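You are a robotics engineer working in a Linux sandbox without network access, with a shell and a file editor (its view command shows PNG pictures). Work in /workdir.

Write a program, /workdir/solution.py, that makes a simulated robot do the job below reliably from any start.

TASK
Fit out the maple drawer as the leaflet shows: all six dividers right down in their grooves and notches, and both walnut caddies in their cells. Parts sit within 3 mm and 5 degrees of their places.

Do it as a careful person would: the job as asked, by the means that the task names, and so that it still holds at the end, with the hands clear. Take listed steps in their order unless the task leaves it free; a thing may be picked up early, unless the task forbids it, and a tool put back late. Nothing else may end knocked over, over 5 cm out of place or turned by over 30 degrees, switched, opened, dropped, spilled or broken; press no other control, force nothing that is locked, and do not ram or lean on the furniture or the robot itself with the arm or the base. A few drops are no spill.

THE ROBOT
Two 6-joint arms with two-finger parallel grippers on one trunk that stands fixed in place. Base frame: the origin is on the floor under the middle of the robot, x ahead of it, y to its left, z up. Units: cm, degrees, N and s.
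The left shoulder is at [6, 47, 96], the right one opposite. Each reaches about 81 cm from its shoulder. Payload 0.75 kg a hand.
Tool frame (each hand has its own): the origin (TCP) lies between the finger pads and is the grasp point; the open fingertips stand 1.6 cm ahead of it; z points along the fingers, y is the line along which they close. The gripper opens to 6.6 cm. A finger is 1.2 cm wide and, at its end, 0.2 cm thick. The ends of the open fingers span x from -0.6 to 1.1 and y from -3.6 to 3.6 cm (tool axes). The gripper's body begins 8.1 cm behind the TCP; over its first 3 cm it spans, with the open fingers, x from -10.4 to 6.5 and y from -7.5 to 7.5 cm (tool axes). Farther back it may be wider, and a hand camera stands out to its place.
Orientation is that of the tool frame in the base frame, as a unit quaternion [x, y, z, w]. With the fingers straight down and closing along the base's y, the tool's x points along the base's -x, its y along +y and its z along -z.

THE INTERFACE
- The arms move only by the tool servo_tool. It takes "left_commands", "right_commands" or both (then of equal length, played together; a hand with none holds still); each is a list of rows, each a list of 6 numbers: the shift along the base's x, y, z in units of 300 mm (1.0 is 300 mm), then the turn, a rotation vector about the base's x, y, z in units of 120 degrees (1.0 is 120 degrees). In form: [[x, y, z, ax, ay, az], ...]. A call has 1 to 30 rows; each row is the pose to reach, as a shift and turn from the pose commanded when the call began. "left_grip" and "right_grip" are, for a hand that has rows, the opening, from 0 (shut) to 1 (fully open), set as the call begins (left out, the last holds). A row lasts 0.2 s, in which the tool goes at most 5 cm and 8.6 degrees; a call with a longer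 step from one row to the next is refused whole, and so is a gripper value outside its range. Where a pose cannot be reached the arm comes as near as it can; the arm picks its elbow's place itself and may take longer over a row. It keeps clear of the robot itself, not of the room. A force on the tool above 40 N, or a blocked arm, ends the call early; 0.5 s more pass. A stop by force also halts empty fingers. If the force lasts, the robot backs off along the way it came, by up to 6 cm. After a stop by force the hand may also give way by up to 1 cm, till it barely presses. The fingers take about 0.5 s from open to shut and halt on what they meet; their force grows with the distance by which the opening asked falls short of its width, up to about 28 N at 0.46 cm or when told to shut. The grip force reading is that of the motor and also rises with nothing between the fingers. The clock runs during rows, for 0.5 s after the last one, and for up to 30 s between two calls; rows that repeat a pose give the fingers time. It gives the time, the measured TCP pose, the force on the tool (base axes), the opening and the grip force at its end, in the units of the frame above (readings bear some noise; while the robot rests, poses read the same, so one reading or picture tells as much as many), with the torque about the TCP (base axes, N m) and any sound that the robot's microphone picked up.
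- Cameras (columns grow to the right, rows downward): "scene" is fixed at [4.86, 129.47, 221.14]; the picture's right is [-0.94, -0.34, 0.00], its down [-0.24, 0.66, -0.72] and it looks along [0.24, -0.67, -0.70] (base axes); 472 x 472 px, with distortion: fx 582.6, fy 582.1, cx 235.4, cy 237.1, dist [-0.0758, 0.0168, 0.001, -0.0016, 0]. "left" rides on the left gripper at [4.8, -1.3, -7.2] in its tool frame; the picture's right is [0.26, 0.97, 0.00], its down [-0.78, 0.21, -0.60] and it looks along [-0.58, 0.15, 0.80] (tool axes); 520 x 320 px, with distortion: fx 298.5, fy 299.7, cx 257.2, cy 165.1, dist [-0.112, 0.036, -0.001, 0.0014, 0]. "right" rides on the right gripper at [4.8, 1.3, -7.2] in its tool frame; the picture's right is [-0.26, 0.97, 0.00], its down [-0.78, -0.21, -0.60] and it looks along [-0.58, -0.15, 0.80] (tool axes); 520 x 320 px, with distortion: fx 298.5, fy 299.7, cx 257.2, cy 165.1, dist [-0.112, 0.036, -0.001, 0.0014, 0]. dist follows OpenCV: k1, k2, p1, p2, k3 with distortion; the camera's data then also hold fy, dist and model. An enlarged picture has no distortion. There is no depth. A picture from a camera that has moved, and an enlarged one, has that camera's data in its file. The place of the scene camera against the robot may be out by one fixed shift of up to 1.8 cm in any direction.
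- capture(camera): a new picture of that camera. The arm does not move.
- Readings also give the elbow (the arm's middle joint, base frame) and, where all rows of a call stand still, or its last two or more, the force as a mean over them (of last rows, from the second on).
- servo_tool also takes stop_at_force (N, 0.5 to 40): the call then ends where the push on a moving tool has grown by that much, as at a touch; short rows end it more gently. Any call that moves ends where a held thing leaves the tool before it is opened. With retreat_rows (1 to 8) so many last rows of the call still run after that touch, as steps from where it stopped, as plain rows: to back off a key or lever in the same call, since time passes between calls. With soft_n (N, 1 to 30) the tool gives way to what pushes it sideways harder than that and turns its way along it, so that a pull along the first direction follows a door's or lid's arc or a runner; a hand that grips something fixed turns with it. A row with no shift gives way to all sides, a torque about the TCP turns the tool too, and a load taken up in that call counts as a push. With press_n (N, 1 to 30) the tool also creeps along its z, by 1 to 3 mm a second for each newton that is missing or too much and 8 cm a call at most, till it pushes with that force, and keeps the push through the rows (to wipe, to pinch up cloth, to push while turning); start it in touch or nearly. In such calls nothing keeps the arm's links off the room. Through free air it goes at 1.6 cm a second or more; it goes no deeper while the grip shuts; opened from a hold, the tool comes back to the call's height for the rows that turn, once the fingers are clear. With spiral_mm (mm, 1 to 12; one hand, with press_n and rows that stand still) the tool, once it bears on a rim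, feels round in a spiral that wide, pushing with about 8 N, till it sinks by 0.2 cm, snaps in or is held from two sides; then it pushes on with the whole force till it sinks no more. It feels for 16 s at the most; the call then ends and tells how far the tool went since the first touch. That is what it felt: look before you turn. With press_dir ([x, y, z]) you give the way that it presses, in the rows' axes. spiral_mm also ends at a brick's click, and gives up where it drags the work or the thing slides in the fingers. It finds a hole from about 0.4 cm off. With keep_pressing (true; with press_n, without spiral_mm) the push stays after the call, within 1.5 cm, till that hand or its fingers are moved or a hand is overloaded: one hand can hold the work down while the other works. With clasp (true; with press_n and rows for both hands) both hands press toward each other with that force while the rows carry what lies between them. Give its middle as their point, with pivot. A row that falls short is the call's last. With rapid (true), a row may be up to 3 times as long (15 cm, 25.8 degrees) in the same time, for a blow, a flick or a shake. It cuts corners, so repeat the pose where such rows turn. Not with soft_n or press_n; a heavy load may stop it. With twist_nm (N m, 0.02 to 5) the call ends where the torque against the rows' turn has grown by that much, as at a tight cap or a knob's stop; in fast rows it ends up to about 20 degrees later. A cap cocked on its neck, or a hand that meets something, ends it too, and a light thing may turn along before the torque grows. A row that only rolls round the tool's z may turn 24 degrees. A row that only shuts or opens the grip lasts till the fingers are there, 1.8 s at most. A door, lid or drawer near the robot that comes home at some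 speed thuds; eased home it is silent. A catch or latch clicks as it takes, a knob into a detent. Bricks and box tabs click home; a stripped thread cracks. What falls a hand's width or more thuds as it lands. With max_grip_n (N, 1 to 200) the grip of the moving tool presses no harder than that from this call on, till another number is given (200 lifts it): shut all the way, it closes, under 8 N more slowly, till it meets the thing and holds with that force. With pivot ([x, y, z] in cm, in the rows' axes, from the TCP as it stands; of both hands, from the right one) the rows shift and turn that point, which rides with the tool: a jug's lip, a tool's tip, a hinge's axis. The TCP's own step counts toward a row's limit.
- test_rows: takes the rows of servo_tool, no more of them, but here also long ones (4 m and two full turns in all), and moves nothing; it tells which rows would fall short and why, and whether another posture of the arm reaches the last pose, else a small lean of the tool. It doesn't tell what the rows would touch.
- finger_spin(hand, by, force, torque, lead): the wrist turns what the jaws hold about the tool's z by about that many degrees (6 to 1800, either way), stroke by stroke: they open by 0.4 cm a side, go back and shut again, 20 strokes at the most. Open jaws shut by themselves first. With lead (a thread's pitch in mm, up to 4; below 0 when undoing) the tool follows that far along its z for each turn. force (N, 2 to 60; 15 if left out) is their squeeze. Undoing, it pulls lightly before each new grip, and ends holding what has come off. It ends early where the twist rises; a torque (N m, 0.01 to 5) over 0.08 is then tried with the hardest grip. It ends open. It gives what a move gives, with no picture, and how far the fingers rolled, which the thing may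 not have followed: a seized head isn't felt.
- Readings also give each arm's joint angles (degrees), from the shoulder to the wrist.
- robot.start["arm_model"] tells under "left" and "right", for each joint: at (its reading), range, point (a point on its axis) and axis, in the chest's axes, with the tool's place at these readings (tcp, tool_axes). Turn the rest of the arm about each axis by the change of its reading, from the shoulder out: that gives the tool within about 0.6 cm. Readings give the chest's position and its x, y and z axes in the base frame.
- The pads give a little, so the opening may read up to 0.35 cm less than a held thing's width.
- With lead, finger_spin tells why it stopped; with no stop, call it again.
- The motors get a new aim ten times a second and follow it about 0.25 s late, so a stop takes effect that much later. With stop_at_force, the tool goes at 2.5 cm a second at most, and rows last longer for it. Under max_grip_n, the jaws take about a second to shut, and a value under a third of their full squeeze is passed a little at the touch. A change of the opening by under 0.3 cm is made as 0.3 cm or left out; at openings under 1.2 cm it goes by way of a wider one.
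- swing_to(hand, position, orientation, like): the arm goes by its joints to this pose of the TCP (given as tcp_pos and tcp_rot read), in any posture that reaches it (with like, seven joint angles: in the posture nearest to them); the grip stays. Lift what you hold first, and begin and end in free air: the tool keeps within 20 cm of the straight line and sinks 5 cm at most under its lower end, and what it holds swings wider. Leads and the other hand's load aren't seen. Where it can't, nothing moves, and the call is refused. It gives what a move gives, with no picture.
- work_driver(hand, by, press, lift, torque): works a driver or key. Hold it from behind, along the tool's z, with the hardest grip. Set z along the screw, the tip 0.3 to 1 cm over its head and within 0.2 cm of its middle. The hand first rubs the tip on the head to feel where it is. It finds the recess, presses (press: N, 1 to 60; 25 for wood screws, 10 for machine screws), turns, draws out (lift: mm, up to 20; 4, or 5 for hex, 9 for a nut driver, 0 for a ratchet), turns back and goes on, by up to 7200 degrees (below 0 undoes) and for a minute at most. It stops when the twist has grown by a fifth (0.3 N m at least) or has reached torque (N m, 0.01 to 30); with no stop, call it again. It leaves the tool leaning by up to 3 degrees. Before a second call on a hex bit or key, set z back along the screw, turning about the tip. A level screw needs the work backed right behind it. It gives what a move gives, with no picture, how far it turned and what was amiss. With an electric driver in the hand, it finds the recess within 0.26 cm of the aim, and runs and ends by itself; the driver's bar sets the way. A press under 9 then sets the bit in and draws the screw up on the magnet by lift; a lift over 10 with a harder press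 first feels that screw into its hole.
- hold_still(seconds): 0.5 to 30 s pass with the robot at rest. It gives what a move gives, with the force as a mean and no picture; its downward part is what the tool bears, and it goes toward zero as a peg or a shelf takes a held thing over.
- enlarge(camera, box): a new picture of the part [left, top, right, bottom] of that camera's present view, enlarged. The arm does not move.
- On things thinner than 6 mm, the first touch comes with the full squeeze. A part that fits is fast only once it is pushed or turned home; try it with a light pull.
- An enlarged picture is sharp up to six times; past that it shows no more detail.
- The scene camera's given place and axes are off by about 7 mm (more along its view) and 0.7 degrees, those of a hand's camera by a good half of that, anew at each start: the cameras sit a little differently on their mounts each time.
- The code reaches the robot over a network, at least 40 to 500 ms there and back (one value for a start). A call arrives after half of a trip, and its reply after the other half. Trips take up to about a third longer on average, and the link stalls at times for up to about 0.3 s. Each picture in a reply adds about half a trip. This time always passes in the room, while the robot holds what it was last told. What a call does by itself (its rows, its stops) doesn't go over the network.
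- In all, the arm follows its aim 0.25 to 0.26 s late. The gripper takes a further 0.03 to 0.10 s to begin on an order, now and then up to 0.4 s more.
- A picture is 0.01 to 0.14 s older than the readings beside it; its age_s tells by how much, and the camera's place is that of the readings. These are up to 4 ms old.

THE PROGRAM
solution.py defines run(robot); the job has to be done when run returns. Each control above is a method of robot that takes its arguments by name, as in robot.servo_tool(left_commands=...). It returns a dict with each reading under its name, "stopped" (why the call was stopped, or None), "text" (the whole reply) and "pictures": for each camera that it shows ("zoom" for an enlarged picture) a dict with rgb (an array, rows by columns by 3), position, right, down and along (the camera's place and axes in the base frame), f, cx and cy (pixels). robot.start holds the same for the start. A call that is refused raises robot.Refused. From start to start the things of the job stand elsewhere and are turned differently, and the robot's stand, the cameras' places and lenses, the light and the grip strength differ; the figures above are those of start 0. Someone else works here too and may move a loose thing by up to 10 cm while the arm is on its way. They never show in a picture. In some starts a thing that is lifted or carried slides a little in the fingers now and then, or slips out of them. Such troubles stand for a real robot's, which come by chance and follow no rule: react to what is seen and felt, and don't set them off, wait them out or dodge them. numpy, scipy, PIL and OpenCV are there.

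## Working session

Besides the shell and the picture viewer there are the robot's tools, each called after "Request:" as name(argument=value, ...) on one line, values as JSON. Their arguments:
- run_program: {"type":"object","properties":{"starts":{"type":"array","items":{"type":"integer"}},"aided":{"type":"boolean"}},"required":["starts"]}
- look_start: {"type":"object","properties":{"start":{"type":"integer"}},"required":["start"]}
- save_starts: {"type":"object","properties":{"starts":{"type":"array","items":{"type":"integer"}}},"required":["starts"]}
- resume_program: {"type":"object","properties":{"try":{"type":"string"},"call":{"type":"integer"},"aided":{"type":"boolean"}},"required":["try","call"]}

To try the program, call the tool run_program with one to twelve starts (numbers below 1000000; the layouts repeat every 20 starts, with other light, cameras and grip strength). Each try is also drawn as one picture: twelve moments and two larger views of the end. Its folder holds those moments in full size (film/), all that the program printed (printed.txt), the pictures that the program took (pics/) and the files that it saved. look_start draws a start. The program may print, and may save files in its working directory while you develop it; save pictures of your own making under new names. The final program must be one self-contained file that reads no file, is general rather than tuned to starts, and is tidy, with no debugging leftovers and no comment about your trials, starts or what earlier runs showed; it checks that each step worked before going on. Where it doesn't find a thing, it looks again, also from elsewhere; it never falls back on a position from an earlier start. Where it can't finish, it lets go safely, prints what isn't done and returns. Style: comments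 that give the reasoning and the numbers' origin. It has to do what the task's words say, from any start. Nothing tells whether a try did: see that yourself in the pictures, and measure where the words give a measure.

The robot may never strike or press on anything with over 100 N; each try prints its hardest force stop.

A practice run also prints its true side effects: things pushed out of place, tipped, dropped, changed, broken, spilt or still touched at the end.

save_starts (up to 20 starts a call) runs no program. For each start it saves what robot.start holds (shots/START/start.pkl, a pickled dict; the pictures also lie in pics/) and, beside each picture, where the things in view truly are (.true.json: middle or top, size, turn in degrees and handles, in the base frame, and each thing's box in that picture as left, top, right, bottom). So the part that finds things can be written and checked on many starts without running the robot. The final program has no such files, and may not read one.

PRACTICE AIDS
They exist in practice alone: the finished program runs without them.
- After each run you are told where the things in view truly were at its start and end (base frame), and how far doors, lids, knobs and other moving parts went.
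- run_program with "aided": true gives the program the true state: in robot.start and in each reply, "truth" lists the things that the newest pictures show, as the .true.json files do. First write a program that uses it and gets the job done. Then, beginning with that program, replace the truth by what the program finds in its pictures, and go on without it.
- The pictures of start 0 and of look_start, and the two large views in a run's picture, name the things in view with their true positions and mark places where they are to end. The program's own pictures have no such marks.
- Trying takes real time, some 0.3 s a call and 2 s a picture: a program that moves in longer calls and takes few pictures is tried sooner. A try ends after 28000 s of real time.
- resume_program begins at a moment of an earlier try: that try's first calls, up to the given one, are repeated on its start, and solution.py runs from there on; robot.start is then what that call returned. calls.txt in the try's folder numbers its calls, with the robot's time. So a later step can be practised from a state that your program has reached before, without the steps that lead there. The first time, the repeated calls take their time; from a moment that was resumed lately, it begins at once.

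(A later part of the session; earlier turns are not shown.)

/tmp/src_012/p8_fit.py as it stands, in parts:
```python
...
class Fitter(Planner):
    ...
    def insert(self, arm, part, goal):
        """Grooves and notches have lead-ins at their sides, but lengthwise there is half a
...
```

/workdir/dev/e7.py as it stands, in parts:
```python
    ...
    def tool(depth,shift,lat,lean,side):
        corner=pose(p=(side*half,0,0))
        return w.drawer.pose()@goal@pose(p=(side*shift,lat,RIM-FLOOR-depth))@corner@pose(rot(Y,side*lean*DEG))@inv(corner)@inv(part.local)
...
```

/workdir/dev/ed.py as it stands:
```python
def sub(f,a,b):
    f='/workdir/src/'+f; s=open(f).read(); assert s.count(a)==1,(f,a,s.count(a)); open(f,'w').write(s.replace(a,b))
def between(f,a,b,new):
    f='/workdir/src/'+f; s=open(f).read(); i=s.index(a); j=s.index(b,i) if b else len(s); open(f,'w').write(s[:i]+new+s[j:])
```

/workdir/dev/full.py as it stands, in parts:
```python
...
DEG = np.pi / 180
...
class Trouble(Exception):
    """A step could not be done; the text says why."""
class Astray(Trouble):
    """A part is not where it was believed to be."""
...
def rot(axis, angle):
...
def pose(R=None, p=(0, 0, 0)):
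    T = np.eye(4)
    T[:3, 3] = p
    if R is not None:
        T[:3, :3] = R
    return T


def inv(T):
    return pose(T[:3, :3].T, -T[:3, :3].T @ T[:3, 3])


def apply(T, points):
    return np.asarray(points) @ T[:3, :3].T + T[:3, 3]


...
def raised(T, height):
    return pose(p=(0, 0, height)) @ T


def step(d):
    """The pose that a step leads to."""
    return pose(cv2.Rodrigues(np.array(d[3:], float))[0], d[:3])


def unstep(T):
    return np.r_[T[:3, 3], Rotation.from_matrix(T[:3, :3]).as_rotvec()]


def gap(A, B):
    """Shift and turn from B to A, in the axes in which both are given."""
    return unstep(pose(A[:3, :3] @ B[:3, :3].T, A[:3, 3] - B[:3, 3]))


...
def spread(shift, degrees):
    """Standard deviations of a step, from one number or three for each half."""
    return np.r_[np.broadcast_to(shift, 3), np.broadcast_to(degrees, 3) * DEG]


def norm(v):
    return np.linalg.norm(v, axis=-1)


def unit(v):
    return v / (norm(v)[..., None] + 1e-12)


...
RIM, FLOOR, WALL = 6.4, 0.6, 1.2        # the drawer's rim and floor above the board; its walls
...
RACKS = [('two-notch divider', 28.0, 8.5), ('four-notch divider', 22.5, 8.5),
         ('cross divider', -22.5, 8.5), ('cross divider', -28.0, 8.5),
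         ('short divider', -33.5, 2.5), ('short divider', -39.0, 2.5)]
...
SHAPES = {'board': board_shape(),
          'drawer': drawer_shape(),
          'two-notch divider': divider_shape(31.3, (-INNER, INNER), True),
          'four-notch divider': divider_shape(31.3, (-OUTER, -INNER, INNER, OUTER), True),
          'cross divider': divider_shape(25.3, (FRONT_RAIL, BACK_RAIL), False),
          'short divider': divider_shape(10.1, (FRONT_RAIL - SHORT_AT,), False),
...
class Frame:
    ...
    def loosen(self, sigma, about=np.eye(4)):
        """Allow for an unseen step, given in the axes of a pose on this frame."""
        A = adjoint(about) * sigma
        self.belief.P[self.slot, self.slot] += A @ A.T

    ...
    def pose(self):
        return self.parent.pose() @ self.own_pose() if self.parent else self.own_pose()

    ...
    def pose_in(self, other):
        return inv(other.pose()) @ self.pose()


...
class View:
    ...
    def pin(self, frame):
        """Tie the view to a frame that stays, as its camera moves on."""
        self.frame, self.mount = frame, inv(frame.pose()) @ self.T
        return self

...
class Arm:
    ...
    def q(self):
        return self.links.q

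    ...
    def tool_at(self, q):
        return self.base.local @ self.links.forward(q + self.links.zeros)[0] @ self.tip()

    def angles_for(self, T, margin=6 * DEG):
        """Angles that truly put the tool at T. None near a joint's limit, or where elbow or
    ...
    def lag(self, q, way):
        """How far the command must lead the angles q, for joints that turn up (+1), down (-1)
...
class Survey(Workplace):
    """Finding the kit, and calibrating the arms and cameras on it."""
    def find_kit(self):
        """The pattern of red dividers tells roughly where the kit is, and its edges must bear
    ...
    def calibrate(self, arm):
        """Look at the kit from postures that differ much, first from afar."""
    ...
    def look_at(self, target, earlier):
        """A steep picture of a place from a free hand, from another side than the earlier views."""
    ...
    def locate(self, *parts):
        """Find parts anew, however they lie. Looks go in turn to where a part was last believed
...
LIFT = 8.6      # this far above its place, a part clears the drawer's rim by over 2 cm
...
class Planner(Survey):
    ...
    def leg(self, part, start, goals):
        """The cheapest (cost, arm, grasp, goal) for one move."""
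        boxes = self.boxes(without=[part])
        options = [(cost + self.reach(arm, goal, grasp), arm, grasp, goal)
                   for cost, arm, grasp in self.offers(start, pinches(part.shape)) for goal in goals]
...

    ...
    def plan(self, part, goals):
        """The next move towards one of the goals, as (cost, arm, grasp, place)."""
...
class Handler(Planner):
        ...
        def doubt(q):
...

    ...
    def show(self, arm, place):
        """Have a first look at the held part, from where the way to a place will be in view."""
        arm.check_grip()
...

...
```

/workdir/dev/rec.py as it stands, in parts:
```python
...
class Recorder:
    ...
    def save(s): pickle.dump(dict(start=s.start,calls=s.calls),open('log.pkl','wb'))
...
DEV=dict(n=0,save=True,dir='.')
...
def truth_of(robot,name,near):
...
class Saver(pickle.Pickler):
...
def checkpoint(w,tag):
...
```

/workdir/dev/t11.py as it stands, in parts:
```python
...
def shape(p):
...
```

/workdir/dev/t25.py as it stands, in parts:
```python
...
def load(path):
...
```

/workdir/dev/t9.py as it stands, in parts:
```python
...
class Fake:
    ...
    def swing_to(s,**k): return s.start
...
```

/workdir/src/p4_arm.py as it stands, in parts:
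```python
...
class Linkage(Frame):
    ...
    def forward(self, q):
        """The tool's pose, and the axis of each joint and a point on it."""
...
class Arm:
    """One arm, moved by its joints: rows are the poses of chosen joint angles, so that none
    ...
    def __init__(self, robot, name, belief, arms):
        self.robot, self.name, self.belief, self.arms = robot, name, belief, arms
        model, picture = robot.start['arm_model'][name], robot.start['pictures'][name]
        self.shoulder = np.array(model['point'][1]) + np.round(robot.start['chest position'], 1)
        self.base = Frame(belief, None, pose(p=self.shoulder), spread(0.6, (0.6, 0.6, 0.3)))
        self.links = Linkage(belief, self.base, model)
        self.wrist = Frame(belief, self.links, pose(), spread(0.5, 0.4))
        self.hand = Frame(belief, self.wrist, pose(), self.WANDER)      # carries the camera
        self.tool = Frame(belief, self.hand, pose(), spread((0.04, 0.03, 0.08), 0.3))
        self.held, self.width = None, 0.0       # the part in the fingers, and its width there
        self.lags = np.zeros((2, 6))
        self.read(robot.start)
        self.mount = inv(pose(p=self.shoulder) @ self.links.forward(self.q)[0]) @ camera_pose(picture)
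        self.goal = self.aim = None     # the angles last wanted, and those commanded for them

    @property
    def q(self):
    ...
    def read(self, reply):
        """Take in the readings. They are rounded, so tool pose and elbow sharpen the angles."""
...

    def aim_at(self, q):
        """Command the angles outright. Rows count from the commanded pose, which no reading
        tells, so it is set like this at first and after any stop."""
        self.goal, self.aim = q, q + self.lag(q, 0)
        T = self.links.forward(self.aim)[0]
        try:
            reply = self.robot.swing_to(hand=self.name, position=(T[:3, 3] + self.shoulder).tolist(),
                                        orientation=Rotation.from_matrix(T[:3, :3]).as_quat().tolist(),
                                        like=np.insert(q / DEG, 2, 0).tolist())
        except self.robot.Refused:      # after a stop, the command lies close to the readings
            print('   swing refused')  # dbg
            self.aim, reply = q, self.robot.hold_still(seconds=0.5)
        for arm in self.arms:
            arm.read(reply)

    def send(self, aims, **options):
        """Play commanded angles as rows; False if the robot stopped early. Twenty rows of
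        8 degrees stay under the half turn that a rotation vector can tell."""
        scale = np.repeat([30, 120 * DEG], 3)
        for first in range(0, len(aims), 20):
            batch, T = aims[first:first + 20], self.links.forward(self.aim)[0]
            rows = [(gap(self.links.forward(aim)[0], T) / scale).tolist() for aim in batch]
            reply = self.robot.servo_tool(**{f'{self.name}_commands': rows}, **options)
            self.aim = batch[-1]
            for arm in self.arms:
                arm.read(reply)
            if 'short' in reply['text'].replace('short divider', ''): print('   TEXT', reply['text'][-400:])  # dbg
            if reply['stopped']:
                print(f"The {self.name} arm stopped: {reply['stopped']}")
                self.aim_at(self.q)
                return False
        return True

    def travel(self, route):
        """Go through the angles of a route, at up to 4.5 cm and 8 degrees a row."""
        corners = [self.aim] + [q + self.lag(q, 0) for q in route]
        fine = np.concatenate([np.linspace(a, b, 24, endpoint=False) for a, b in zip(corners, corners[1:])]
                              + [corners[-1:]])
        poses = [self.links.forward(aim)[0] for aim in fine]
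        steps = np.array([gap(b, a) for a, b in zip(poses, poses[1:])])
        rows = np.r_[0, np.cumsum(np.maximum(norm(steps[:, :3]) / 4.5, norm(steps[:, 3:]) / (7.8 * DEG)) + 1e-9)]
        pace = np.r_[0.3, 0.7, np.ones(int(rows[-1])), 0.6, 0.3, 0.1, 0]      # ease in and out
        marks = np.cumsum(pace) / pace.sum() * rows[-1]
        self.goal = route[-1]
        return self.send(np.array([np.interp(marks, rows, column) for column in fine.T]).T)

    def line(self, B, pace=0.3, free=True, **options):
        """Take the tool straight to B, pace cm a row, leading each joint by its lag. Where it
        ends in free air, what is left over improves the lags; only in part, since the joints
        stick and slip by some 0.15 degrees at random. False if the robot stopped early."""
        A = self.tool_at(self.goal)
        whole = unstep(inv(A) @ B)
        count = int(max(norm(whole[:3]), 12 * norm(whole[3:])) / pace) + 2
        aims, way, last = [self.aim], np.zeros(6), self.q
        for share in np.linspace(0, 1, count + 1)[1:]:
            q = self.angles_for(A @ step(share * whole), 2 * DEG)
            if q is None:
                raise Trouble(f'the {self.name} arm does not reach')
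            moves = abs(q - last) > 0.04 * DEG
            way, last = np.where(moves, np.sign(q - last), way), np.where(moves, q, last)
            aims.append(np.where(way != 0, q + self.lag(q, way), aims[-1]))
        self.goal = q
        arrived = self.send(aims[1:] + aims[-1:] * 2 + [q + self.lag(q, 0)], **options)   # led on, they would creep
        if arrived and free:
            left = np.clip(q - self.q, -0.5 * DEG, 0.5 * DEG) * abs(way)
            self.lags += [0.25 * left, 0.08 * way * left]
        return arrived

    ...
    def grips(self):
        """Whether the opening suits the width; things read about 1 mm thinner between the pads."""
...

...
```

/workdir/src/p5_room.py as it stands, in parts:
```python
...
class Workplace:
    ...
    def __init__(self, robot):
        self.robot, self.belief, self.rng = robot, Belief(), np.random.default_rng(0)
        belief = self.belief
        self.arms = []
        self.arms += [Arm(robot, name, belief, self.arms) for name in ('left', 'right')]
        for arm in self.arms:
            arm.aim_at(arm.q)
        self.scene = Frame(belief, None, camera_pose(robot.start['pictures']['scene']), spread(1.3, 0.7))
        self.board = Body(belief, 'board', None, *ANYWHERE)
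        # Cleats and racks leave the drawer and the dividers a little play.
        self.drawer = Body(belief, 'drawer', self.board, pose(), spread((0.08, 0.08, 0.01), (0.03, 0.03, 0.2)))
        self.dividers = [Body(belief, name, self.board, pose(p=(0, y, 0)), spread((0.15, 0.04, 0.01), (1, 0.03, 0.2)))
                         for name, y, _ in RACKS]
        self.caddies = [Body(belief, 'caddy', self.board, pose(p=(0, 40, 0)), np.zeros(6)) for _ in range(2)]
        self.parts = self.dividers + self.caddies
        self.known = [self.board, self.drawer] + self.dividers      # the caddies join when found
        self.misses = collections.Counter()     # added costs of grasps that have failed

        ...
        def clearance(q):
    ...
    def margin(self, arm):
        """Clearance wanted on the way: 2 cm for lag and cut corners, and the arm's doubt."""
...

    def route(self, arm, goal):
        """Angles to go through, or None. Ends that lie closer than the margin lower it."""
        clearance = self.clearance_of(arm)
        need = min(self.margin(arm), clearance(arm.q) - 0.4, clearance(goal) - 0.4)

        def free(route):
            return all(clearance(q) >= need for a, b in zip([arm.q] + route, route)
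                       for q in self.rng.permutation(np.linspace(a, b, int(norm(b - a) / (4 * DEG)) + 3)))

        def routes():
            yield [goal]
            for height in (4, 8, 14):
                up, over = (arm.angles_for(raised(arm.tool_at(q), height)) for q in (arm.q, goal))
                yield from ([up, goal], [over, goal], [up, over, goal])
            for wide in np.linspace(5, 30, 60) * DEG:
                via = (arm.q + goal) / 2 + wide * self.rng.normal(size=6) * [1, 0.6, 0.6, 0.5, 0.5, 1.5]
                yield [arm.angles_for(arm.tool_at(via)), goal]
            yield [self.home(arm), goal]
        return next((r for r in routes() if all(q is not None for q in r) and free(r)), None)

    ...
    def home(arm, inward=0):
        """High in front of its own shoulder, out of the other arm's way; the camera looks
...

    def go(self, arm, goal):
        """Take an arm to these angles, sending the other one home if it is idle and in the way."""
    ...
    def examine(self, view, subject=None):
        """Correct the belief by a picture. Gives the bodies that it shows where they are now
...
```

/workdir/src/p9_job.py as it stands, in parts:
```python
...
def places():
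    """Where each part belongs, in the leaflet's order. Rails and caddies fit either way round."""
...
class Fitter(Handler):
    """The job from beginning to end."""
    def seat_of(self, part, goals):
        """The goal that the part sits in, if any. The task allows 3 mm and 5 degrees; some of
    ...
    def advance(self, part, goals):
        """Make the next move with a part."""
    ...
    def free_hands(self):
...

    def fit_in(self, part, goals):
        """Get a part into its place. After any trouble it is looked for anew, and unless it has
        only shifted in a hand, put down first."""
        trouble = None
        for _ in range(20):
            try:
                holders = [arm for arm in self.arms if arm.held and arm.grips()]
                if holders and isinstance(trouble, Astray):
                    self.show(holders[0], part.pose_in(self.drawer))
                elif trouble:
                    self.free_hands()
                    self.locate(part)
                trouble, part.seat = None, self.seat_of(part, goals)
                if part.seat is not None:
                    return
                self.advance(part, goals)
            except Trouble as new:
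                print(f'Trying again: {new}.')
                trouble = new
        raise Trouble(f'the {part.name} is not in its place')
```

```bash
cd /workdir/runs/016_start44; grep -v '^  look' printed.txt | grep -v '^@\|^   colour' | cut -c1-130 | awk '/^   edges/{print substr($0,1,85);next}{print}' | head -190
```

```text
kit [39.29 -0.18 75.11  0.   -0.   -0.01]
   edges 109 3 of 3 [39.38 34.49 77.43] xyz [ 0.06 -0.09 46.97] [109. -28. -16. -35. 
   truth [39.0, 34.2, 78.0] -43.0 0 [75.2, 80.8] rec 1 drawer [36.8  -1.24 75.11]
   edges -41 2 of 3 [51.31 35.12 77.22] xyz [-174.5    58.85 -145.29] [ -66. -142. -1
   truth [50.7, 34.8, 78.0] 121.0 0 [75.2, 80.8] rec 2 drawer [36.8  -1.24 75.11]
   edges 99 4 of 4 [51.02 35.06 77.45] xyz [ 0.39  0.77 31.16] [ 99.  -1. -22. -32.  
   truth [50.7, 34.8, 78.0] 121.0 0 [75.2, 80.8] rec 3 drawer [36.8  -1.24 75.12]
checkpoint 0 at call 51
two-notch divider cost 0.9 left [1.14 0.   3.9 ] [-0.26  0.   -0.97] 0.6 [6.1 0.  0.6] 51
   opening 0.53 [ 1.27 -0.43  0.94 -0.32 -0.33 -0.28]
PRACTICE DROP at 0.29
Trying again: the two-notch divider has left the fingers.
   edges 100 3 of 3 [36.46 26.8  77.62] xyz [-0.36  0.03 -0.09] [ 98.  80.  80.  96. 
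   truth [36.1, 26.5, 77.7] 0.0 0 [75.2, 80.2] rec 4 drawer [36.82 -1.21 75.1 ]
two-notch divider cost 0.9 left [1.14 0.   3.9 ] [-0.26  0.   -0.97] 0.6 [6.1 0.  0.6] 72
   opening 0.53 [ 0.38 -0.29  1.11 -0.14 -0.07  0.01]
   left at [ 0.44 -0.39 -0.21 -0.06 -0.42  0.03]
checkpoint 1 at call 141
four-notch divider cost 0.0 left [0.4 0.  4. ] [ 0.  0. -1.] 0.6 [-4.1  0.   0.6] 141
   opening 0.53 [ 1.34 -0.14  0.44  0.13 -0.12 -0.04]
PRACTICE DROP at 0.88
Trying again: the four-notch divider has left the fingers.
   TEXT 447, 0.852, -0.095, 0.255]
right_force: [0.2, 0.3, 0.8]
right_wrist_torque: [-0.02, -0.01, 0.03]
right_opening: 6.6
right_gripper_force: 0.0
right_joint angles: [78.2, 9.1, 0.0, 91.0, -31.4, 71.5, 30.7]
right_elbow: [8.21, -36.59, 124.69]
left joints allow a turn about the tool's z of: [0.0, -200.0]
chest position: [0.01, -0.01, 96.0]
chest axes: [[1.0, 0.0, 0.0], [0.0, 1.0, 0.0], [0.0, 0.0, 1.0]]
   edges 106 3 of 3 [34.6   0.67 81.23] xyz [ -3.07 -11.54 104.32] [104.  85.  86. 10
   truth [34.4, 0.4, 81.3] -76.0 12 [75.8, 86.9] rec 5 drawer [36.68 -1.17 75.1 ]
four-notch divider cost 0.0 right [0.4 0.  4. ] [ 0.  0. -1.] 0.6 [-4.1  0.   0.6] 163
   opening 0.53 [ 1.1  -0.41 -1.37 -0.06 -0.25  0.09]
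   left at [ 0.04  0.52  0.41 -0.08 -0.01 -0.07]
checkpoint 2 at call 210
cross divider cost 0.8 right [-0.36  0.    4.07] [ 0.17  0.   -0.98] 0.6 [0.  5.1 0.6] 210
   opening 0.53 [ 0.15 -0.47  1.05 -0.04 -0.04 -0.04]
The right arm stopped: stopped in row 6 (right hand): the held thing left the tool; the commanded pose is now the measured one
Trying again: the cross divider has left the fingers.
   edges 85 3 of 3 [ 36.68 -23.7   77.61] xyz [0.07 0.09 0.4 ] [85. 57. 60. 61. 85. 5
   truth [36.4, -24.0, 77.7] 0.0 0 [75.2, 80.2] rec 6 drawer [36.62 -1.13 75.06]
cross divider cost 0.8 right [-0.36  0.    4.07] [ 0.17  0.   -0.98] 0.6 [0.  5.1 0.6] 230
   opening 0.51 [ 2.15  1.16  1.12  0.31 -0.43  0.24]
PRACTICE DROP at 0.24
Trying again: the cross divider has left the fingers.
   edges 126 3 of 3 [ 38.68 -21.12  76.29] xyz [80.4   0.12 -0.42] [122.  92.  88.  8
   truth [38.4, -21.5, 76.5] -1.0 82 [75.8, 77.2] rec 7 drawer [36.6  -1.13 75.07]
cross divider cost 13.1 right [0.   1.9  3.85] [ 0. -1.  0.] 25.3 [  4.92 -17.6    0.83] 252
   edges 134 3 of 3 [ 41.21 -20.7   76.39] xyz [81.87  0.33  0.08] [133.  98.  95.  9
   truth [40.9, -21.0, 76.4] -1.0 82 [75.8, 77.1] rec 8 drawer [36.61 -1.12 75.07]
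cross divider cost 10.6 right [11.5   1.15  2.5 ] [ 0. -1.  0.] 5.0 None 268
   opening 4.91 [-0.04 -0.64  0.77  0.04 -0.06 -0.19]
cross divider cost 0.0 left [0.4 0.  4. ] [ 0.  0. -1.] 0.6 [0.  5.1 0.6] 282
   rendezvous 3.514938274764346 3371 [37.81 -3.89 86.98]
   opening 2.6 [  1.64  -0.93 -36.47  -0.1   -0.38   0.12]
Trying again: the fingers missed the cross divider.
cross divider cost 0.0 left [0.4  0.   3.97] [-0.09  0.   -1.  ] 0.6 [0.  5.1 0.6] 302
   rendezvous 3.289950489441951 3247 [ 30.48 -10.15  87.33]
   opening 2.6 [  0.59  -0.53 -31.39  -0.4   -0.35  -0.41]
Trying again: the fingers missed the cross divider.
cross divider cost 0.0 left [1.15 0.   4.  ] [ 0.  0. -1.] 0.6 [0.  5.1 0.6] 318
   rendezvous 3.420153216973797 3156 [41.01  3.15 86.42]
   opening 2.6 [  0.51  -2.44 -25.53  -0.59  -0.37  -0.38]
Trying again: the fingers missed the cross divider.
cross divider cost 0.0 left [-0.35  0.    4.  ] [ 0.  0. -1.] 0.6 [0.  5.1 0.6] 336
   rendezvous 3.3945987807608615 3075 [38.02 -2.04 86.38]
   opening 2.6 [ -0.47  -4.74 -17.56  -1.39  -0.39  -0.83]
Trying again: the fingers missed the cross divider.
cross divider cost 0.0 left [0.4  0.   4.03] [ 0.09  0.   -1.  ] 0.6 [0.  5.1 0.6] 353
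   rendezvous 3.5261618991718082 3084 [40.29  1.78 86.17]
   opening 2.6 [  3.47  -4.2  -11.17  -1.36  -0.92  -0.13]
Trying again: the fingers missed the cross divider.
cross divider cost 0.1 left [1.15 0.   3.97] [-0.09  0.   -1.  ] 0.6 [0.  5.1 0.6] 370
   rendezvous 3.547358611618478 3120 [34.33 -8.94 86.68]
   opening 0.53 [-1.79 -1.94 -2.23 -1.91  0.31 -0.92]
Trying again: the left arm does not reach.
   edges 85 3 of 3 [36.64  3.28 82.97] xyz [-0.05 -5.21 -2.05] [84. 73. 70. 66. 84. 7
   truth [36.3, 3.1, 83.0] -3.0 5 [79.3, 86.6] rec 9 drawer [36.87 -1.23 75.11]
cross divider cost 0.1 left [1.15 0.   3.97] [-0.09  0.   -1.  ] 0.6 [0.  5.1 0.6] 499
   opening 2.6 [ 4.13 -7.43 -2.96 -1.05 -0.2  -0.25]
Trying again: the fingers missed the cross divider.
   edges 94 3 of 3 [36.69  3.27 82.97] xyz [ 0.77 -5.15 -2.  ] [-207. -112. -108. -21
   truth [36.3, 3.0, 83.0] -3.0 5 [79.3, 86.6] rec 10 drawer [36.9  -1.22 75.12]
cross divider cost 0.1 left [-0.35  0.    3.97] [-0.09  0.   -1.  ] 0.6 [0.  5.1 0.6] 514
   opening 0.55 [ 4.77 -4.11 -1.83 -0.25 -0.25 -0.08]
Trying again: the cross divider does not go in.
   edges 78 3 of 3 [36.61  3.82 82.47] xyz [ 0.1  -5.48  0.87] [-49. -46. -78. -81.  
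   truth [36.4, 3.6, 82.3] 0.0 6 [78.6, 86.0] rec 11 drawer [36.8  -1.23 75.26]
cross divider cost 0.1 left [-0.35  0.    3.97] [-0.09  0.   -1.  ] 0.6 [0.  5.1 0.6] 731
   opening 0.53 [ 1.68 -1.39 -1.27  0.34  0.2   0.92]
Trying again: the cross divider does not go in.
   edges 57 3 of 3 [36.5   4.22 82.32] xyz [ 0.2  -3.5   0.38] [54. 49. 44. 41. 57. 4
   truth [36.4, 3.7, 81.5] 0.0 3 [78.3, 84.8] rec 12 drawer [36.63 -0.88 75.9 ]
cross divider cost 0.1 left [-0.35  0.    3.97] [-0.09  0.   -1.  ] 0.6 [0.  5.1 0.6] 960
   opening 0.51 [ 2.64 -1.38 -0.49  0.38  0.31  0.6 ]
The left arm stopped: stopped in row 8 (left hand): the force on the tool changed by as much as was asked; the commanded pose now 
Trying again: the left arm does not reach.
   edges 51 3 of 3 [36.04  4.98 85.05] xyz [ 2.56  2.67 -0.81] [ 50.  33. -43.   3.  
   truth [36.4, 3.6, 83.5] -1.0 3 [80.3, 86.6] rec 13 drawer [36.23 -0.14 76.69]
cross divider cost 0.1 left [-0.35  0.    4.03] [ 0.09  0.   -1.  ] 0.6 [0.  5.1 0.6] 1262
   opening 2.6 [-0.55 -5.14 33.13 -0.38  0.54  1.77]
Trying again: the fingers missed the cross divider.
   edges 51 3 of 3 [36.06  4.98 85.07] xyz [ 2.46  2.7  -0.85] [51. 42. 39. 42. 49. 3
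   truth [36.4, 3.6, 83.5] -1.0 3 [80.3, 86.6] rec 14 drawer [36.25 -0.13 76.69]
cross divider cost 0.1 left [1.15 0.   4.03] [ 0.09  0.   -1.  ] 0.6 [0.  5.1 0.6] 1277
   opening 2.6 [ 0.28 -2.61 26.59  0.32  0.55  1.25]
Trying again: the fingers missed the cross divider.
   edges 35 2 of 3 [36.14  4.97 85.06] xyz [ 2.46  2.76 -0.86] [ -81.  -66.  -33.  -7
   truth [36.4, 3.6, 83.5] -1.0 3 [80.3, 86.6] rec 15 drawer [36.29 -0.12 76.7 ]
   edges 58 3 of 4 [36.12  4.99 85.07] xyz [ 2.51  2.66 -0.88] [58. 46. -4. 11. 50. 4
   truth [36.4, 3.6, 83.5] -1.0 3 [80.3, 86.6] rec 16 drawer [36.31 -0.11 76.7 ]
cross divider cost 0.2 left [-1.1  0.   4. ] [ 0.  0. -1.] 0.6 [0.  5.1 0.6] 1294
   opening 2.6 [ 0.64 -1.88 20.86  0.49  0.58  0.63]
Trying again: the fingers missed the cross divider.
   edges 57 2 of 3 [36.23  4.91 85.21] xyz [ 0.61  2.54 -1.04] [56. 37. 10.  9. 49.  
   truth [36.4, 3.6, 83.5] -1.0 3 [80.3, 86.6] rec 17 drawer [36.37 -0.11 76.71]
   edges 81 3 of 4 [36.16  5.   85.06] xyz [ 1.09  2.72 -0.8 ] [-792. -749. -777. -82
   truth [36.4, 3.6, 83.5] -1.0 3 [80.3, 86.6] rec 18 drawer [36.36 -0.09 76.71]
cross divider cost 0.2 left [0.39 0.   4.07] [ 0.17  0.   -0.98] 0.6 [0.  5.1 0.6] 1311
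   opening 2.6 [ 0.94 -0.5  18.04  1.04  0.42  0.98]
Trying again: the fingers missed the cross divider.
   edges 58 2 of 3 [36.29  4.82 85.5 ] xyz [  3.24  -1.64 179.01] [ 33. -32. -41. -30
   truth [36.4, 3.6, 83.5] -1.0 3 [80.3, 86.6] rec 19 drawer [36.4  -0.07 76.72]
   edges 77 3 of 4 [36.23  5.06 85.07] xyz [ 2.49  2.81 -0.91] [73. 66. 54. 61. 74. 6
   truth [36.4, 3.6, 83.5] -1.0 3 [80.3, 86.6] rec 20 drawer [36.41 -0.07 76.72]
cross divider cost 0.2 left [1.14 0.   4.07] [ 0.17  0.   -0.98] 0.6 [0.  5.1 0.6] 1329
   opening 2.6 [-0.98 -0.25 11.36  1.14  0.54  0.82]
Trying again: the fingers missed the cross divider.
   edges 42 3 of 3 [36.31  5.05 85.09] xyz [ 2.8   2.92 -0.74] [-58. -71. -82. -81.  
   truth [36.4, 3.6, 83.5] -1.0 3 [80.3, 86.6] rec 21 drawer [36.47 -0.07 76.72]
cross divider cost 0.2 left [-0.36  0.    4.07] [ 0.17  0.   -0.98] 0.6 [0.  5.1 0.6] 1344
   opening 2.6 [ 0.81  0.26 12.09  1.05  0.55  0.81]
Trying again: the fingers missed the cross divider.
Traceback (most recent call last):
  File "solution.py", line 1931, in run
    try: main(rec)
         ~~~~^^^^^
  File "solution.py", line 1926, in main
    w.fit_in(w.parts[k],goals[k])
    ~~~~~~~~^^^^^^^^^^^^^^^^^^^^^
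  File "solution.py", line 1821, in fit_in
    raise Trouble(f'the {part.name} is not in its place')
<run_path>.Trouble: the cross divider is not in its place
TROUBLE the cross divider is not in its place
```

```bash
cd /workdir/dev; cat t29.py; ls ../runs; python3 -c "import mujoco" ; python3 -c "import pybullet"; which gcc cc g++; python3 -c "import numba"
```

```text
import pickle,sys,glob,numpy as np
for run in sys.argv[1:]:
    L=pickle.load(open(f'{run}/log.pkl','rb'))['calls']
    for k,(n,kw,r) in enumerate(L):
        if r.get('stopped') and 'left the tool' in r['stopped']:
            h='left' if 'left_commands' in kw else 'right'
            print(run,k,r['stopped'][:50])
            for j in range(k-3,k+1):
                n2,kw2,r2=L[j]; rows=kw2.get(h+'_commands')
                print('   ',j,n2,r2.get('time_s'),r2.get(h+'_tcp_pos'),r2.get(h+'_opening'),len(rows) if rows else '',np.round(np.array(rows)[[min(4,len(rows)-1),-1],:3]*30,1).tolist() if rows else '',kw2.get(h+'_grip'))
            print('   ',r['text'][-300:].replace('\n',' | '))
002_start1
003_start0
004_start3
005_start3
006_start12
006_start3
006_start6
007_start3
007_start7
008_start14
008_start3
008_start7
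009_start4
010_start15
010_start4
010_start5
011_start1
011_start4
012_start1
012_start4
013_start20
013_start26
013_start27
013_start31
013_start32
013_start37
014_start20
014_start31
015_start41
015_start44
016_start41
016_start44Traceback (most recent call last):
  File "<string>", line 1, in <module>
    import pybullet
ModuleNotFoundError: No module named 'pybullet'
which: no gcc in (/usr/local/sbin:/usr/local/bin:/usr/sbin:/usr/bin:/sbin:/bin)
which: no cc in (/usr/local/sbin:/usr/local/bin:/usr/sbin:/usr/bin:/sbin:/bin)
which: no g++ in (/usr/local/sbin:/usr/local/bin:/usr/sbin:/usr/bin:/sbin:/bin)
Traceback (most recent call last):
  File "<string>", line 1, in <module>
    import numba
ModuleNotFoundError: No module named 'numba'
```

```bash
cd /workdir/dev; cat > t32.py <<'E'
from t25 import *
import glob
for r in sorted(glob.glob('../runs/01[34]_start*'))+sorted(glob.glob('../runs/016*')):
    try: G=pickle.load(open(r+'/lag.pkl','rb'))
    except Exception as e: print(r,e); continue
    w=load(r+'/state_0.pkl'); A={a.name:a for a in w.arms}
    m=np.array([norm(gap(A[n].tool_at(g),A[n].tool_at(q))[:3]) for n,q0,g,q,l,h,p in G])
    l=np.array([l for n,q0,g,q,l,h,p in G])/DEG
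    print(r,len(G),'miss pct',np.percentile(m,[50,90,99,100]),'max lags',abs(l).max(0)[0],abs(l).max(0)[1])
E
python3 t32.py
```

```text
../runs/013_start20 [Errno 2] No such file or directory: '../runs/013_start20/lag.pkl'
../runs/013_start26 [Errno 2] No such file or directory: '../runs/013_start26/lag.pkl'
../runs/013_start27 [Errno 2] No such file or directory: '../runs/013_start27/lag.pkl'
../runs/013_start31 [Errno 2] No such file or directory: '../runs/013_start31/lag.pkl'
../runs/013_start32 [Errno 2] No such file or directory: '../runs/013_start32/lag.pkl'
../runs/013_start37 [Errno 2] No such file or directory: '../runs/013_start37/lag.pkl'
../runs/014_start20 62 miss pct [0.16 0.27 0.44 0.51] max lags [0.06 0.26 0.3  0.15 0.18 0.17] [0.02 0.11 0.15 0.1  0.2  0.1 ]
../runs/014_start31 57 miss pct [0.18 0.28 0.3  0.31] max lags [0.1  0.15 0.29 0.14 0.27 0.4 ] [0.05 0.09 0.18 0.04 0.25 0.05]
../runs/016_start41 132 miss pct [0.61 2.28 3.51 5.69] max lags [0.75 4.19 3.88 3.96 6.38 4.16] [0.2  0.5  0.96 0.23 0.72 0.22]
../runs/016_start44 166 miss pct [0.42 2.68 3.83 3.89] max lags [0.21 2.25 5.12 1.92 6.19 2.09] [0.13 0.46 0.64 0.36 0.35 0.61]
```

```bash
cd /workdir/dev; python3 -c "import mujoco; print(mujoco.__version__)"; python3 t29.py ../runs/013_start32 ../runs/013_start31 ../runs/016_start44 2>&1 | cut -c1-200
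```

```text
3.10.0
../runs/013_start32 452 stopped in row 5 (right hand): the held thing left
    449 servo_tool 779.5 [47.82, 2.94, 85.41] 2.58 11 [[-0.3, 0.2, -3.3], [0.1, 0.1, -3.4]] None
    450 servo_tool 780.9 [47.87, 3.07, 85.48] 0.69 3 [[0.0, 0.0, 0.0], [0.0, 0.0, 0.0]] 0.0
    451 servo_tool 783.5 [47.87, 2.97, 87.69] 0.69 10 [[0.4, -0.1, 2.8], [-0.0, -0.0, 2.1]] None
    452 servo_tool 785.0 [47.96, 2.98, 91.07] 0.0 12 [[0.2, -0.3, 4.9], [-0.2, -0.2, 6.6]] None
    ht_elbow: [25.2, -28.8, 111.31] | right joints allow a turn about the tool's z of: [210.0, -130.0] | chest position: [0.01, -0.0, 96.02] | chest axes: [[1.0, 0.0, 0.0], [0.0, 1.0, 0.0], [0.0, 0.0,
../runs/013_start32 822 stopped in row 8 (left hand): the held thing left 
    819 servo_tool 1337.1 [47.3, 45.61, 79.72] 0.69 3 [[0.0, 0.0, 0.0], [0.0, 0.0, 0.0]] 0.0
    820 servo_tool 1339.5 [47.3, 45.68, 81.67] 0.69 9 [[0.3, -0.5, 2.2], [-0.1, -0.1, 2.0]] None
    821 servo_tool 1342.5 [47.09, 45.33, 88.07] 0.69 12 [[0.1, -0.3, 4.2], [-0.2, -0.2, 6.5]] None
    822 servo_tool 1345.3 [61.15, 26.03, 90.72] 0.0 15 [[10.4, -10.6, 2.3], [13.8, -36.1, 2.1]] None
    27.62, -30.71, 110.3] | left joints allow a turn about the tool's z of: [240.0, -100.0] | chest position: [0.01, -0.0, 96.02] | chest axes: [[1.0, 0.0, 0.0], [0.0, 1.0, 0.0], [0.0, 0.0, 1.0]] | he
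../runs/016_start44 218 stopped in row 6 (right hand): the held thing left
    215 servo_tool 397.0 [35.93, -23.48, 79.4] 2.6 11 [[-0.3, -0.2, -2.8], [-0.0, 0.1, -3.5]] None
    216 servo_tool 398.4 [35.93, -23.52, 79.4] 0.53 3 [[0.0, 0.0, 0.0], [0.0, 0.0, 0.0]] 0.0
    217 servo_tool 400.9 [35.93, -23.32, 81.37] 0.53 9 [[0.1, 0.3, 2.2], [-0.0, -0.0, 2.0]] None
    218 servo_tool 402.6 [35.85, -23.55, 85.19] 0.0 12 [[0.3, -0.0, 4.3], [-0.0, -0.1, 6.6]] None
    t_elbow: [14.89, -38.99, 124.1] | right joints allow a turn about the tool's z of: [120.0, -220.0] | chest position: [0.01, -0.01, 96.0] | chest axes: [[1.0, 0.0, 0.0], [0.0, 1.0, 0.0], [0.0, 0.0,
```

```bash
cd /workdir/dev; cp -r ../src /tmp/src_016; cat > /tmp/edit1.py <<'E'
import sys; sys.path.insert(0,'/workdir/dev')
from ed import *
sub('p4_arm.py',"""        self.goal = self.aim = None     # the angles last wanted, and those commanded for them
""","""        self.goal = self.aim = None     # the angles last wanted, and those commanded for them
        self.aim_known = False
""")
between('p4_arm.py',"    def aim_at(self, q):","    def travel(self, route):",'''    def aim_at(self, q):
        """Command the angles outright. Rows count from the commanded pose, which no reading
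        tells, so it is set like this whenever that count is in doubt."""
        aim = q + self.lag(q, 0)
        T = self.links.forward(aim)[0]
        try:
            reply = self.robot.swing_to(hand=self.name, position=(T[:3, 3] + self.shoulder).tolist(),
                                        orientation=Rotation.from_matrix(T[:3, :3]).as_quat().tolist(),
                                        like=np.insert(q / DEG, 2, 0).tolist())
        except self.robot.Refused:      # it is tried again after the next move through free air
            print('   swing refused')  # dbg
            return
        self.goal, self.aim, self.aim_known = q, aim, True
        for arm in self.arms:
            arm.read(reply)

    def stay(self):
        """Begin afresh from where the arm is. At the start and after a stop, the command is near."""
        self.goal, self.aim, self.aim_known = self.q, self.q, False
        self.aim_at(self.q)

    def send(self, aims, **options):
        """Play commanded angles as rows; False if the robot stopped early or fell short. Twenty
        rows of 8 degrees stay under the half turn that a rotation vector can tell."""
        scale = np.repeat([30, 120 * DEG], 3)
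        for first in range(0, len(aims), 20):
            batch, T = aims[first:first + 20], self.links.forward(self.aim)[0]
            rows = [(gap(self.links.forward(aim)[0], T) / scale).tolist() for aim in batch]
            reply = self.robot.servo_tool(**{f'{self.name}_commands': rows}, **options)
            self.aim = batch[-1]
            for arm in self.arms:
                arm.read(reply)
            why = reply['stopped'] or next((line for line in reply['text'].splitlines() if 'out of reach' in line), '')
            if why:
                print(f'The {self.name} arm: {why}')
                self.stay()
                return False
        return True

''')
sub('p4_arm.py',"""        return self.send(np.array([np.interp(marks, rows, column) for column in fine.T]).T)
""","""        arrived = self.send(np.array([np.interp(marks, rows, column) for column in fine.T]).T)
        if arrived and not self.aim_known:
            self.aim_at(self.goal)
        return arrived
""")
sub('p4_arm.py',"""        if arrived and free:
            left = np.clip(q - self.q, -0.5 * DEG, 0.5 * DEG) * abs(way)
            self.lags += [0.25 * left, 0.08 * way * left]
""","""        if arrived and free and norm(gap(self.tool.pose(), B)[:3]) > 0.8:       # more than any lag
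            print('   far miss', gap(self.tool.pose(), B)[:3])  # dbg
            self.aim_at(q)
        elif arrived and free and self.aim_known:
            left = np.clip(q - self.q, -0.5 * DEG, 0.5 * DEG) * abs(way)
            self.lags = np.clip(self.lags + [0.25 * left, 0.08 * way * left], -0.5 * DEG, 0.5 * DEG)
""")
sub('p5_room.py',"            arm.aim_at(arm.q)\n","            arm.stay()\n")
sub('p5_room.py',"""        need = min(self.margin(arm), clearance(arm.q) - 0.4, clearance(goal) - 0.4)
""","""        need = min(self.margin(arm), clearance(arm.q) - 0.4, clearance(goal) - 0.4)
        if clearance(goal) < -1:
            return None
""")
between('p9_job.py',"    def fit_in(self, part, goals):",None,'''    def fit_in(self, part, goals, trouble=None):
        """Get a part into its place. After any trouble it is looked for anew, and unless it has
        only shifted in a hand, put down first."""
        for _ in range(20):
            try:
                holders = [arm for arm in self.arms if arm.held and arm.grips()]
                if holders and isinstance(trouble, Astray):
                    self.show(holders[0], part.pose_in(self.drawer))
                elif trouble:
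                    self.free_hands()
                    self.locate(part)
                trouble, part.seat = None, self.seat_of(part, goals)
                if part.seat is not None:
                    return
                self.advance(part, goals)
            except (Trouble, self.robot.Refused) as new:
                print(f'Trying again: {new}.')
                trouble = new
        raise Trouble(f'the {part.name} could not be put in its place')

    def review(self):
        """Look at the full drawer afresh from three sides, in case that later work has upset
        earlier. What is in doubt is looked for, and put right unless other parts lie on it."""
        views, seen = [], []
        for part in self.parts:
            part.loosen(spread(0.1, 0.5))
        for _ in range(3):
            view = self.look_at(apply(self.drawer.pose(), (0, 0, RIM)), views)
            seen += self.examine(view)
            views.append(view.pin(self.drawer))
        for part, goals in zip(self.parts, places()):
            part.seat = self.seat_of(part, goals) if part in seen else None
            print('   review', part.name, seen.count(part), min((gap(part.pose_in(self.drawer), g) for g in goals), key=lambda d: norm(d[3:])) * [10, 10, 10, 57, 57, 57])  # dbg
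            if part.seat is None and part in self.parts[:2]:
                self.locate(part)
                part.seat = self.seat_of(part, goals)
            elif part.seat is None:
                self.fit_in(part, goals, Astray())

    def work(self):
        self.find_kit()
        for arm in self.arms:
            self.calibrate(arm)
        self.locate(*self.caddies)
        print('kit', unstep(self.board.pose()))  # dbg
        for k, goals in enumerate(places()):
            checkpoint(self, k)  # dbg
            if k == len(self.dividers):     # the caddies are alike; each takes the cell that suits it
                self.parts[k:] = sorted(self.caddies, key=lambda caddy: self.plan(caddy, goals)[0])
            self.fit_in(self.parts[k], goals)
        self.review()

    def finish(self):
        """Leave the hands empty and clear, and tell what is not done."""
        for action in [self.free_hands] + [lambda arm=arm: self.go(arm, self.home(arm)) for arm in self.arms]:
            try:
                action()
            except (Trouble, self.robot.Refused) as trouble:
                print(f'While clearing away: {trouble}.')
        undone = [part.name for part in self.parts if part.seat is None]
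        print('Not in place: ' + ', '.join(undone) + '.' if undone else 'The drawer is fitted out.')


def run(robot):
    fitter = Fitter(robot)
    try:
        fitter.work()
    except (Trouble, robot.Refused) as trouble:
        print(f'Giving up: {trouble}.')
    finally:
        fitter.finish()
''')
E
python3 /tmp/edit1.py
cat > e6.py <<'E'
_run=run
_rec=Survey.recognise
def recognise(self,part,near,views):
    DEV['r']=DEV.get('r',0)+1
    if DEV['r']>2 and DEV['r']<30: Saver(open(f"rec_{DEV['r']}.pkl",'wb')).dump(((self,part,near,views,truth_all(self.robot)),0,self.robot.start))
    _rec(self,part,near,views); print('   truth',truth_of(self.robot,part.name,apply(part.pose(),part.shape.middle)),'rec',DEV['r'],'drawer',self.drawer.pose()[:3,3])
def truth_all(robot): return [c[2]['truth'] for c in robot.calls[-8:] if c[2].get('truth')]
Survey.recognise=recognise
_send=Arm.send
def send(self,*a,**k):
    if len(self.robot.calls)>DEV.get('cap',1300): raise End
    return _send(self,*a,**k)
Arm.send=send
def run(robot):
    rec=Recorder(robot); t=time.time()
    try: _run(rec)
    except End: print('CAPPED')
    finally: rec.save(); print('real',round(time.time()-t),'cpu',round(time.process_time()),'calls',len(rec.calls))
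E
./build.sh rec.py e6.py; grep -n "aim_at" ../src/*.py; cat ../runs/014_start31/calls.txt | tail -3; ls -la ../runs/014_start31/log.pkl; df -h /workdir | tail -1
```

```text
../src/p4_arm.py:184:    def aim_at(self, q):
../src/p4_arm.py:203:        self.aim_at(self.q)
../src/p4_arm.py:236:            self.aim_at(self.goal)
../src/p4_arm.py:258:            self.aim_at(q)
564 829.2 s servo_tool
565 831.6 s servo_tool
566 835.6 s servo_tool
-rw-r--r-- 1 agent agent 169338437 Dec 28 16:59 ../runs/014_start31/log.pkl
/dev/vda        252G  6.6G   75G   9% /
```

```bash
cd /workdir/dev; cat > drop.py <<'E'
# my own toy physics of the kit (from the model's boxes), to get plausible poses of fallen parts
from t25 import *
import mujoco, collections
def quat(R): q=Rotation.from_matrix(R).as_quat(); return '%f %f %f %f'%(q[3],*q[:3])
def geoms(shape,extra=''):
    return ''.join('<geom type="box" pos="%f %f %f" size="%f %f %f" density="600" %s/>'%(*(b.mean(0)/100),*((b[1]-b[0])/200),extra) for b in shape.boxes)
def world(others,part):
    s='<mujoco><option timestep="0.001" cone="elliptic"/><default><geom friction="0.5 0.005 0.0001" solref="0.004 1"/></default><worldbody><geom type="plane" size="2 2 .1" pos="0 0 -0.012"/>'
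    for shape,P in others: s+='<body pos="%f %f %f" quat="%s">%s</body>'%(*P[:3,3]/100,quat(P[:3,:3]),geoms(shape))
    s+='<body name="p"><freejoint/>%s</body></worldbody></mujoco>'%geoms(part)
    return mujoco.MjModel.from_xml_string(s)
def fall(m,P,v,om):
    d=mujoco.MjData(m); q=Rotation.from_matrix(P[:3,:3]).as_quat(); d.qpos[:]=[*P[:3,3]/100,q[3],*q[:3]]; d.qvel[:]=[*v/100,*om]
    mujoco.mj_step(m,d,2500)
    return pose(Rotation.from_quat([*d.qpos[4:7],d.qpos[3]]).as_matrix(),d.qpos[:3]*100)
def up(w):
    w.misses=collections.Counter()
    for a in w.arms: a.width=0.6; a.aim_known=True
    return w
def ideal(w,k):
    """nominal poses of all but part k, in the drawer's axes"""
    out=[(SHAPES['board'],pose()),(SHAPES['drawer'],pose())]
    for j,p in enumerate(w.parts):
        if j==k: continue
        P=p.pose_in(w.drawer)
        if j<k: P=min(places()[j],key=lambda g:norm(gap(g,P)[3:]))
        elif j<6: P=pose(p=(0,RACKS[j][1],0))
        else: P=pose(rot(Z,np.arctan2(P[1,0],P[0,0])),(*P[:2,3],0))
        out.append((p.shape,P))
    return out
if __name__=='__main__':
  rng=np.random.default_rng(1); cases=[]; G=places()
  for run in sys.argv[2:]:
    for k in range(8):
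        try: w=up(load(f'../runs/{run}/state_{k}.pkl'))
        except FileNotFoundError: continue
        if k==6: w.parts[6:]=sorted(w.caddies,key=lambda c:w.plan(c,G[6])[0])
        part=w.parts[k]; m=world(ideal(w,k),part.shape); start=part.pose_in(w.drawer); legs=[]
        while True:
            c,arm,g,place=w.leg(part,start,G[k]) if legs else w.plan(part,G[k]); legs.append((arm,g,start,place))
            if any(place is x for x in G[k]): break
            start=place
        K=w.drawer.pose()
        for n in range(16):
            arm,g,a,b=legs[n%len(legs)]
            if rng.random()<0.3: P=raised(a,rng.uniform(3,LIFT)); v=np.array([0,0,4.])
            else:
                qa,qb=arm.angles_for(K@raised(a,LIFT)@g.pose,0),arm.angles_for(K@raised(b,max(0,RIM+2.8-b[2,3]))@g.pose,0)
                t=rng.random(); at=lambda t:raised(inv(K)@arm.tool_at(qa+t*(qb-qa))@inv(g.pose),0)
                P=raised(at(t),rng.choice([0,0,2,4])); v=unit((at(t+.01)-at(t))[:3,3])*rng.uniform(5,22)
            P=P@step(np.r_[0,0,0,rng.normal(size=3)*2*DEG])
            E=fall(m,P,v,rng.normal(size=3)*0.5); cases.append((run,k,E))
            print(run,k,apply(P,part.shape.middle),'->',apply(E,part.shape.middle),Rotation.from_matrix(E[:3,:3]).as_euler('xyz',True).round(),flush=True)
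  pickle.dump(cases,open(sys.argv[1],'wb'))
E
time python3 drop.py /tmp/drops1.pkl 014_start20 014_start31 | awk 'NR%4==0'
```

```text
014_start20 0 [ 0.16 27.98  6.4 ] -> [-0.11 29.75  2.56] [-55.  -0.  -0.]
014_start20 0 [8.44 9.61 7.3 ] -> [ 9.06 11.96  5.93] [-90. -19.  31.]
014_start20 0 [8.39 9.33 7.34] -> [ 27.96 -11.26  -0.9 ] [ 90.  -0. -75.]
014_start20 0 [ 8.73 14.71  5.  ] -> [7.89 9.41 0.9 ] [86.  2.  1.]
014_start20 1 [-0.5   7.47 13.02] -> [-0.75  6.62  8.59] [ -3.   2. -61.]
014_start20 1 [-0.03 22.58 10.9 ] -> [-0.01 22.51  2.5 ] [0. 0. 0.]
014_start20 1 [ 0.15 22.63  7.11] -> [ 0.08 25.26  1.5 ] [-90.  -0.  -3.]
014_start20 1 [ 0.47 20.33 13.06] -> [ 1.01 18.41  2.04] [43.  0.  0.]
014_start20 2 [ 3.99 -3.79 12.97] -> [ 4.24 -0.36  6.31] [-90.  -3.  -6.]
014_start20 2 [ -0.07 -22.57  10.59] -> [ -0.27 -24.75   2.96] [47. -1. -4.]
014_start20 2 [  3.39 -15.32  16.5 ] -> [  3.85 -11.5    6.3 ] [-90.  -3.  -3.]
014_start20 2 [  3.84 -13.7   12.7 ] -> [  4.02 -12.87   8.51] [-0. -3.  3.]
014_start20 3 [  2.27 -19.09  13.68] -> [  2.94 -21.54   1.5 ] [90.  0. -0.]
014_start20 3 [  2.12 -12.3   11.83] -> [ 2.25 -8.52  6.22] [-90.  -3.  -6.]
014_start20 3 [  0.42 -27.18  13.15] -> [  1.41 -23.08   1.5 ] [-90.   0.  -1.]
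014_start20 3 [  1.53 -22.76  15.48] -> [  2.38 -23.31   1.5 ] [90.  0.  6.]
014_start20 4 [-7.71  5.65 13.6 ] -> [-6.61 10.83  4.27] [-72. -34. -30.]
014_start20 4 [-8.24 -0.05  9.04] -> [-8.21  0.04  3.1 ] [  0.  -0. -46.]
014_start20 4 [-7.8   4.43 11.6 ] -> [-6.7   8.85  4.23] [-75. -34. -25.]
014_start20 4 [-8.4  -0.05 10.97] -> [-8.03  0.19  3.12] [ -8.  -0. -52.]
014_start20 5 [  0.1  -37.93  11.06] -> [  0.08 -36.62   2.5 ] [ 0. -0. -1.]
014_start20 5 [ -3.99 -16.51  15.6 ] -> [ -4.38 -15.76   8.9 ] [-0. -0.  2.]
014_start20 5 [ -0.   -39.03   8.28] -> [  0.05 -39.03   2.5 ] [ 0. -0. -0.]
014_start20 5 [  0.06 -39.07   8.05] -> [  0.25 -39.01   2.5 ] [ 0. -0.  0.]
014_start20 6 [-0.84  1.58 16.25] -> [0.08 0.26 6.26] [25. 10. 66.]
014_start20 6 [-2.29  2.92 15.1 ] -> [-1.16 -0.65  6.14] [ 42. -23. 113.]
014_start20 6 [-4.04  5.05 16.12] -> [-4.1   5.07  7.9 ] [-0.  0. 82.]
014_start20 6 [-4.29  5.13 11.19] -> [-4.02  5.06  7.9 ] [-0.  0. 80.]
014_start20 7 [11.2  14.65 13.55] -> [10.81 13.42  8.7 ] [ 0. -0.  2.]
014_start20 7 [10.66 36.87  8.53] -> [10.53 36.84  2.3 ] [-0.  0.  5.]
014_start20 7 [10.66 36.9   7.82] -> [10.64 36.85  2.3 ] [-0.  0.  9.]
014_start20 7 [12.83 24.   15.46] -> [12.73 22.71  2.3 ] [-0.  0.  3.]
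014_start31 0 [-0.04 28.01  5.69] -> [ 0.12 25.77  1.5 ] [90.  0. -1.]
014_start31 0 [ 5.61 10.19 12.22] -> [8.42 7.2  5.26] [ 77. -14.  61.]
014_start31 0 [ 0.03 28.13  7.37] -> [-0.04 28.06  3.7 ] [-0. -0. -2.]
014_start31 0 [-0.23 28.14  5.86] -> [ 0.02 28.01  2.5 ] [ 0.  0. -0.]
014_start31 1 [-1.93  4.24 11.85] -> [-5.46  2.22  4.03] [ 93.  11. -72.]
014_start31 1 [-0.01 22.4   7.25] -> [-0.02 22.47  2.5 ] [0. 0. 0.]
014_start31 1 [ 0.08 10.37 11.85] -> [-2.09  6.99  6.35] [ 90.   2. -40.]
014_start31 1 [ 0.05 22.49  6.05] -> [-0.02 22.51  3.7 ] [-0. -0. -5.]
014_start31 2 [ 1.15  3.13 11.91] -> [0.63 7.32 6.14] [-90.  -3.   4.]
014_start31 2 [  0.15 -22.56   8.53] -> [  0.06 -24.95   1.5 ] [90. -0. -0.]
014_start31 2 [  2.4  -16.95  13.81] -> [  2.38 -16.22   8.9 ] [ 0.  0. -6.]
014_start31 2 [  0.16 -22.56  10.37] -> [  0.02 -22.45   3.7 ] [ 0.  0. -5.]
014_start31 3 [  0.05 -28.03   6.8 ] -> [ -0.09 -25.2    1.5 ] [-90.  -0.   3.]
014_start31 3 [ 0.29 -5.56 11.72] -> [-0.13 -5.08  7.96] [ 3. -4.  0.]
014_start31 3 [  1.82 -11.69  11.85] -> [ 1.38 -7.49  6.18] [-90.  -3.   4.]
014_start31 3 [  1.99 -20.92  11.65] -> [  2.11 -19.47   2.5 ] [0. 0. 1.]
014_start31 4 [  5.23 -16.47  12.78] -> [  4.83 -12.26   4.81] [-90. -53.  -0.]
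014_start31 4 [-0.45  2.19 12.51] -> [-0.08  4.12  5.77] [-8. 40.  1.]
014_start31 4 [  5.27 -19.29  12.66] -> [  5.23 -19.91   1.06] [72. -0. -0.]
014_start31 4 [  0.02 -33.58   8.68] -> [ -0.09 -33.54   2.5 ] [-0. -0.  0.]
014_start31 5 [ -0.05 -25.39  13.5 ] -> [ -0.31 -24.52   2.5 ] [ 0. -0.  6.]
014_start31 5 [ -3.04 -16.98  11.64] -> [ -3.41 -12.63   6.25] [-100.   -1.   -6.]
014_start31 5 [  0.58 -27.33  13.45] -> [  0.25 -26.25   2.5 ] [-0. -0.  4.]
014_start31 5 [ -0.07 -38.95  11.09] -> [  0.66 -34.2    1.5 ] [-90.   0.  -6.]
014_start31 6 [ 1.12  0.75 14.87] -> [1.8  0.33 5.56] [  39.    5. -106.]
014_start31 6 [-0.53  2.11 15.38] -> [0.41 0.95 6.23] [ -24.   -5. -102.]
014_start31 6 [-0.96  2.83 15.59] -> [0.28 0.73 6.25] [ -24.   -7. -107.]
014_start31 6 [-4.16  5.07 13.47] -> [-4.11  5.14  7.9 ] [ -0.   0. -84.]
014_start31 7 [ 3.5  30.67 12.37] -> [ 4.02 29.72  2.93] [  0. -15. -57.]
014_start31 7 [ 8.54 19.82 16.38] -> [11.02 23.22  3.72] [-70. -79.   0.]
014_start31 7 [-6.3  40.36  5.75] -> [-6.28 40.38  2.3 ] [-0.  0. 17.]
014_start31 7 [ 4.12 29.65 14.41] -> [ 4.3 29.   3. ] [  0. -17. -51.]WARNING: Nan, Inf or huge value in QACC at DOF 3. The simulation is unstable. Time = 0.5300.


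real	0m57.689s
user	0m57.766s
sys	0m0.070s
```

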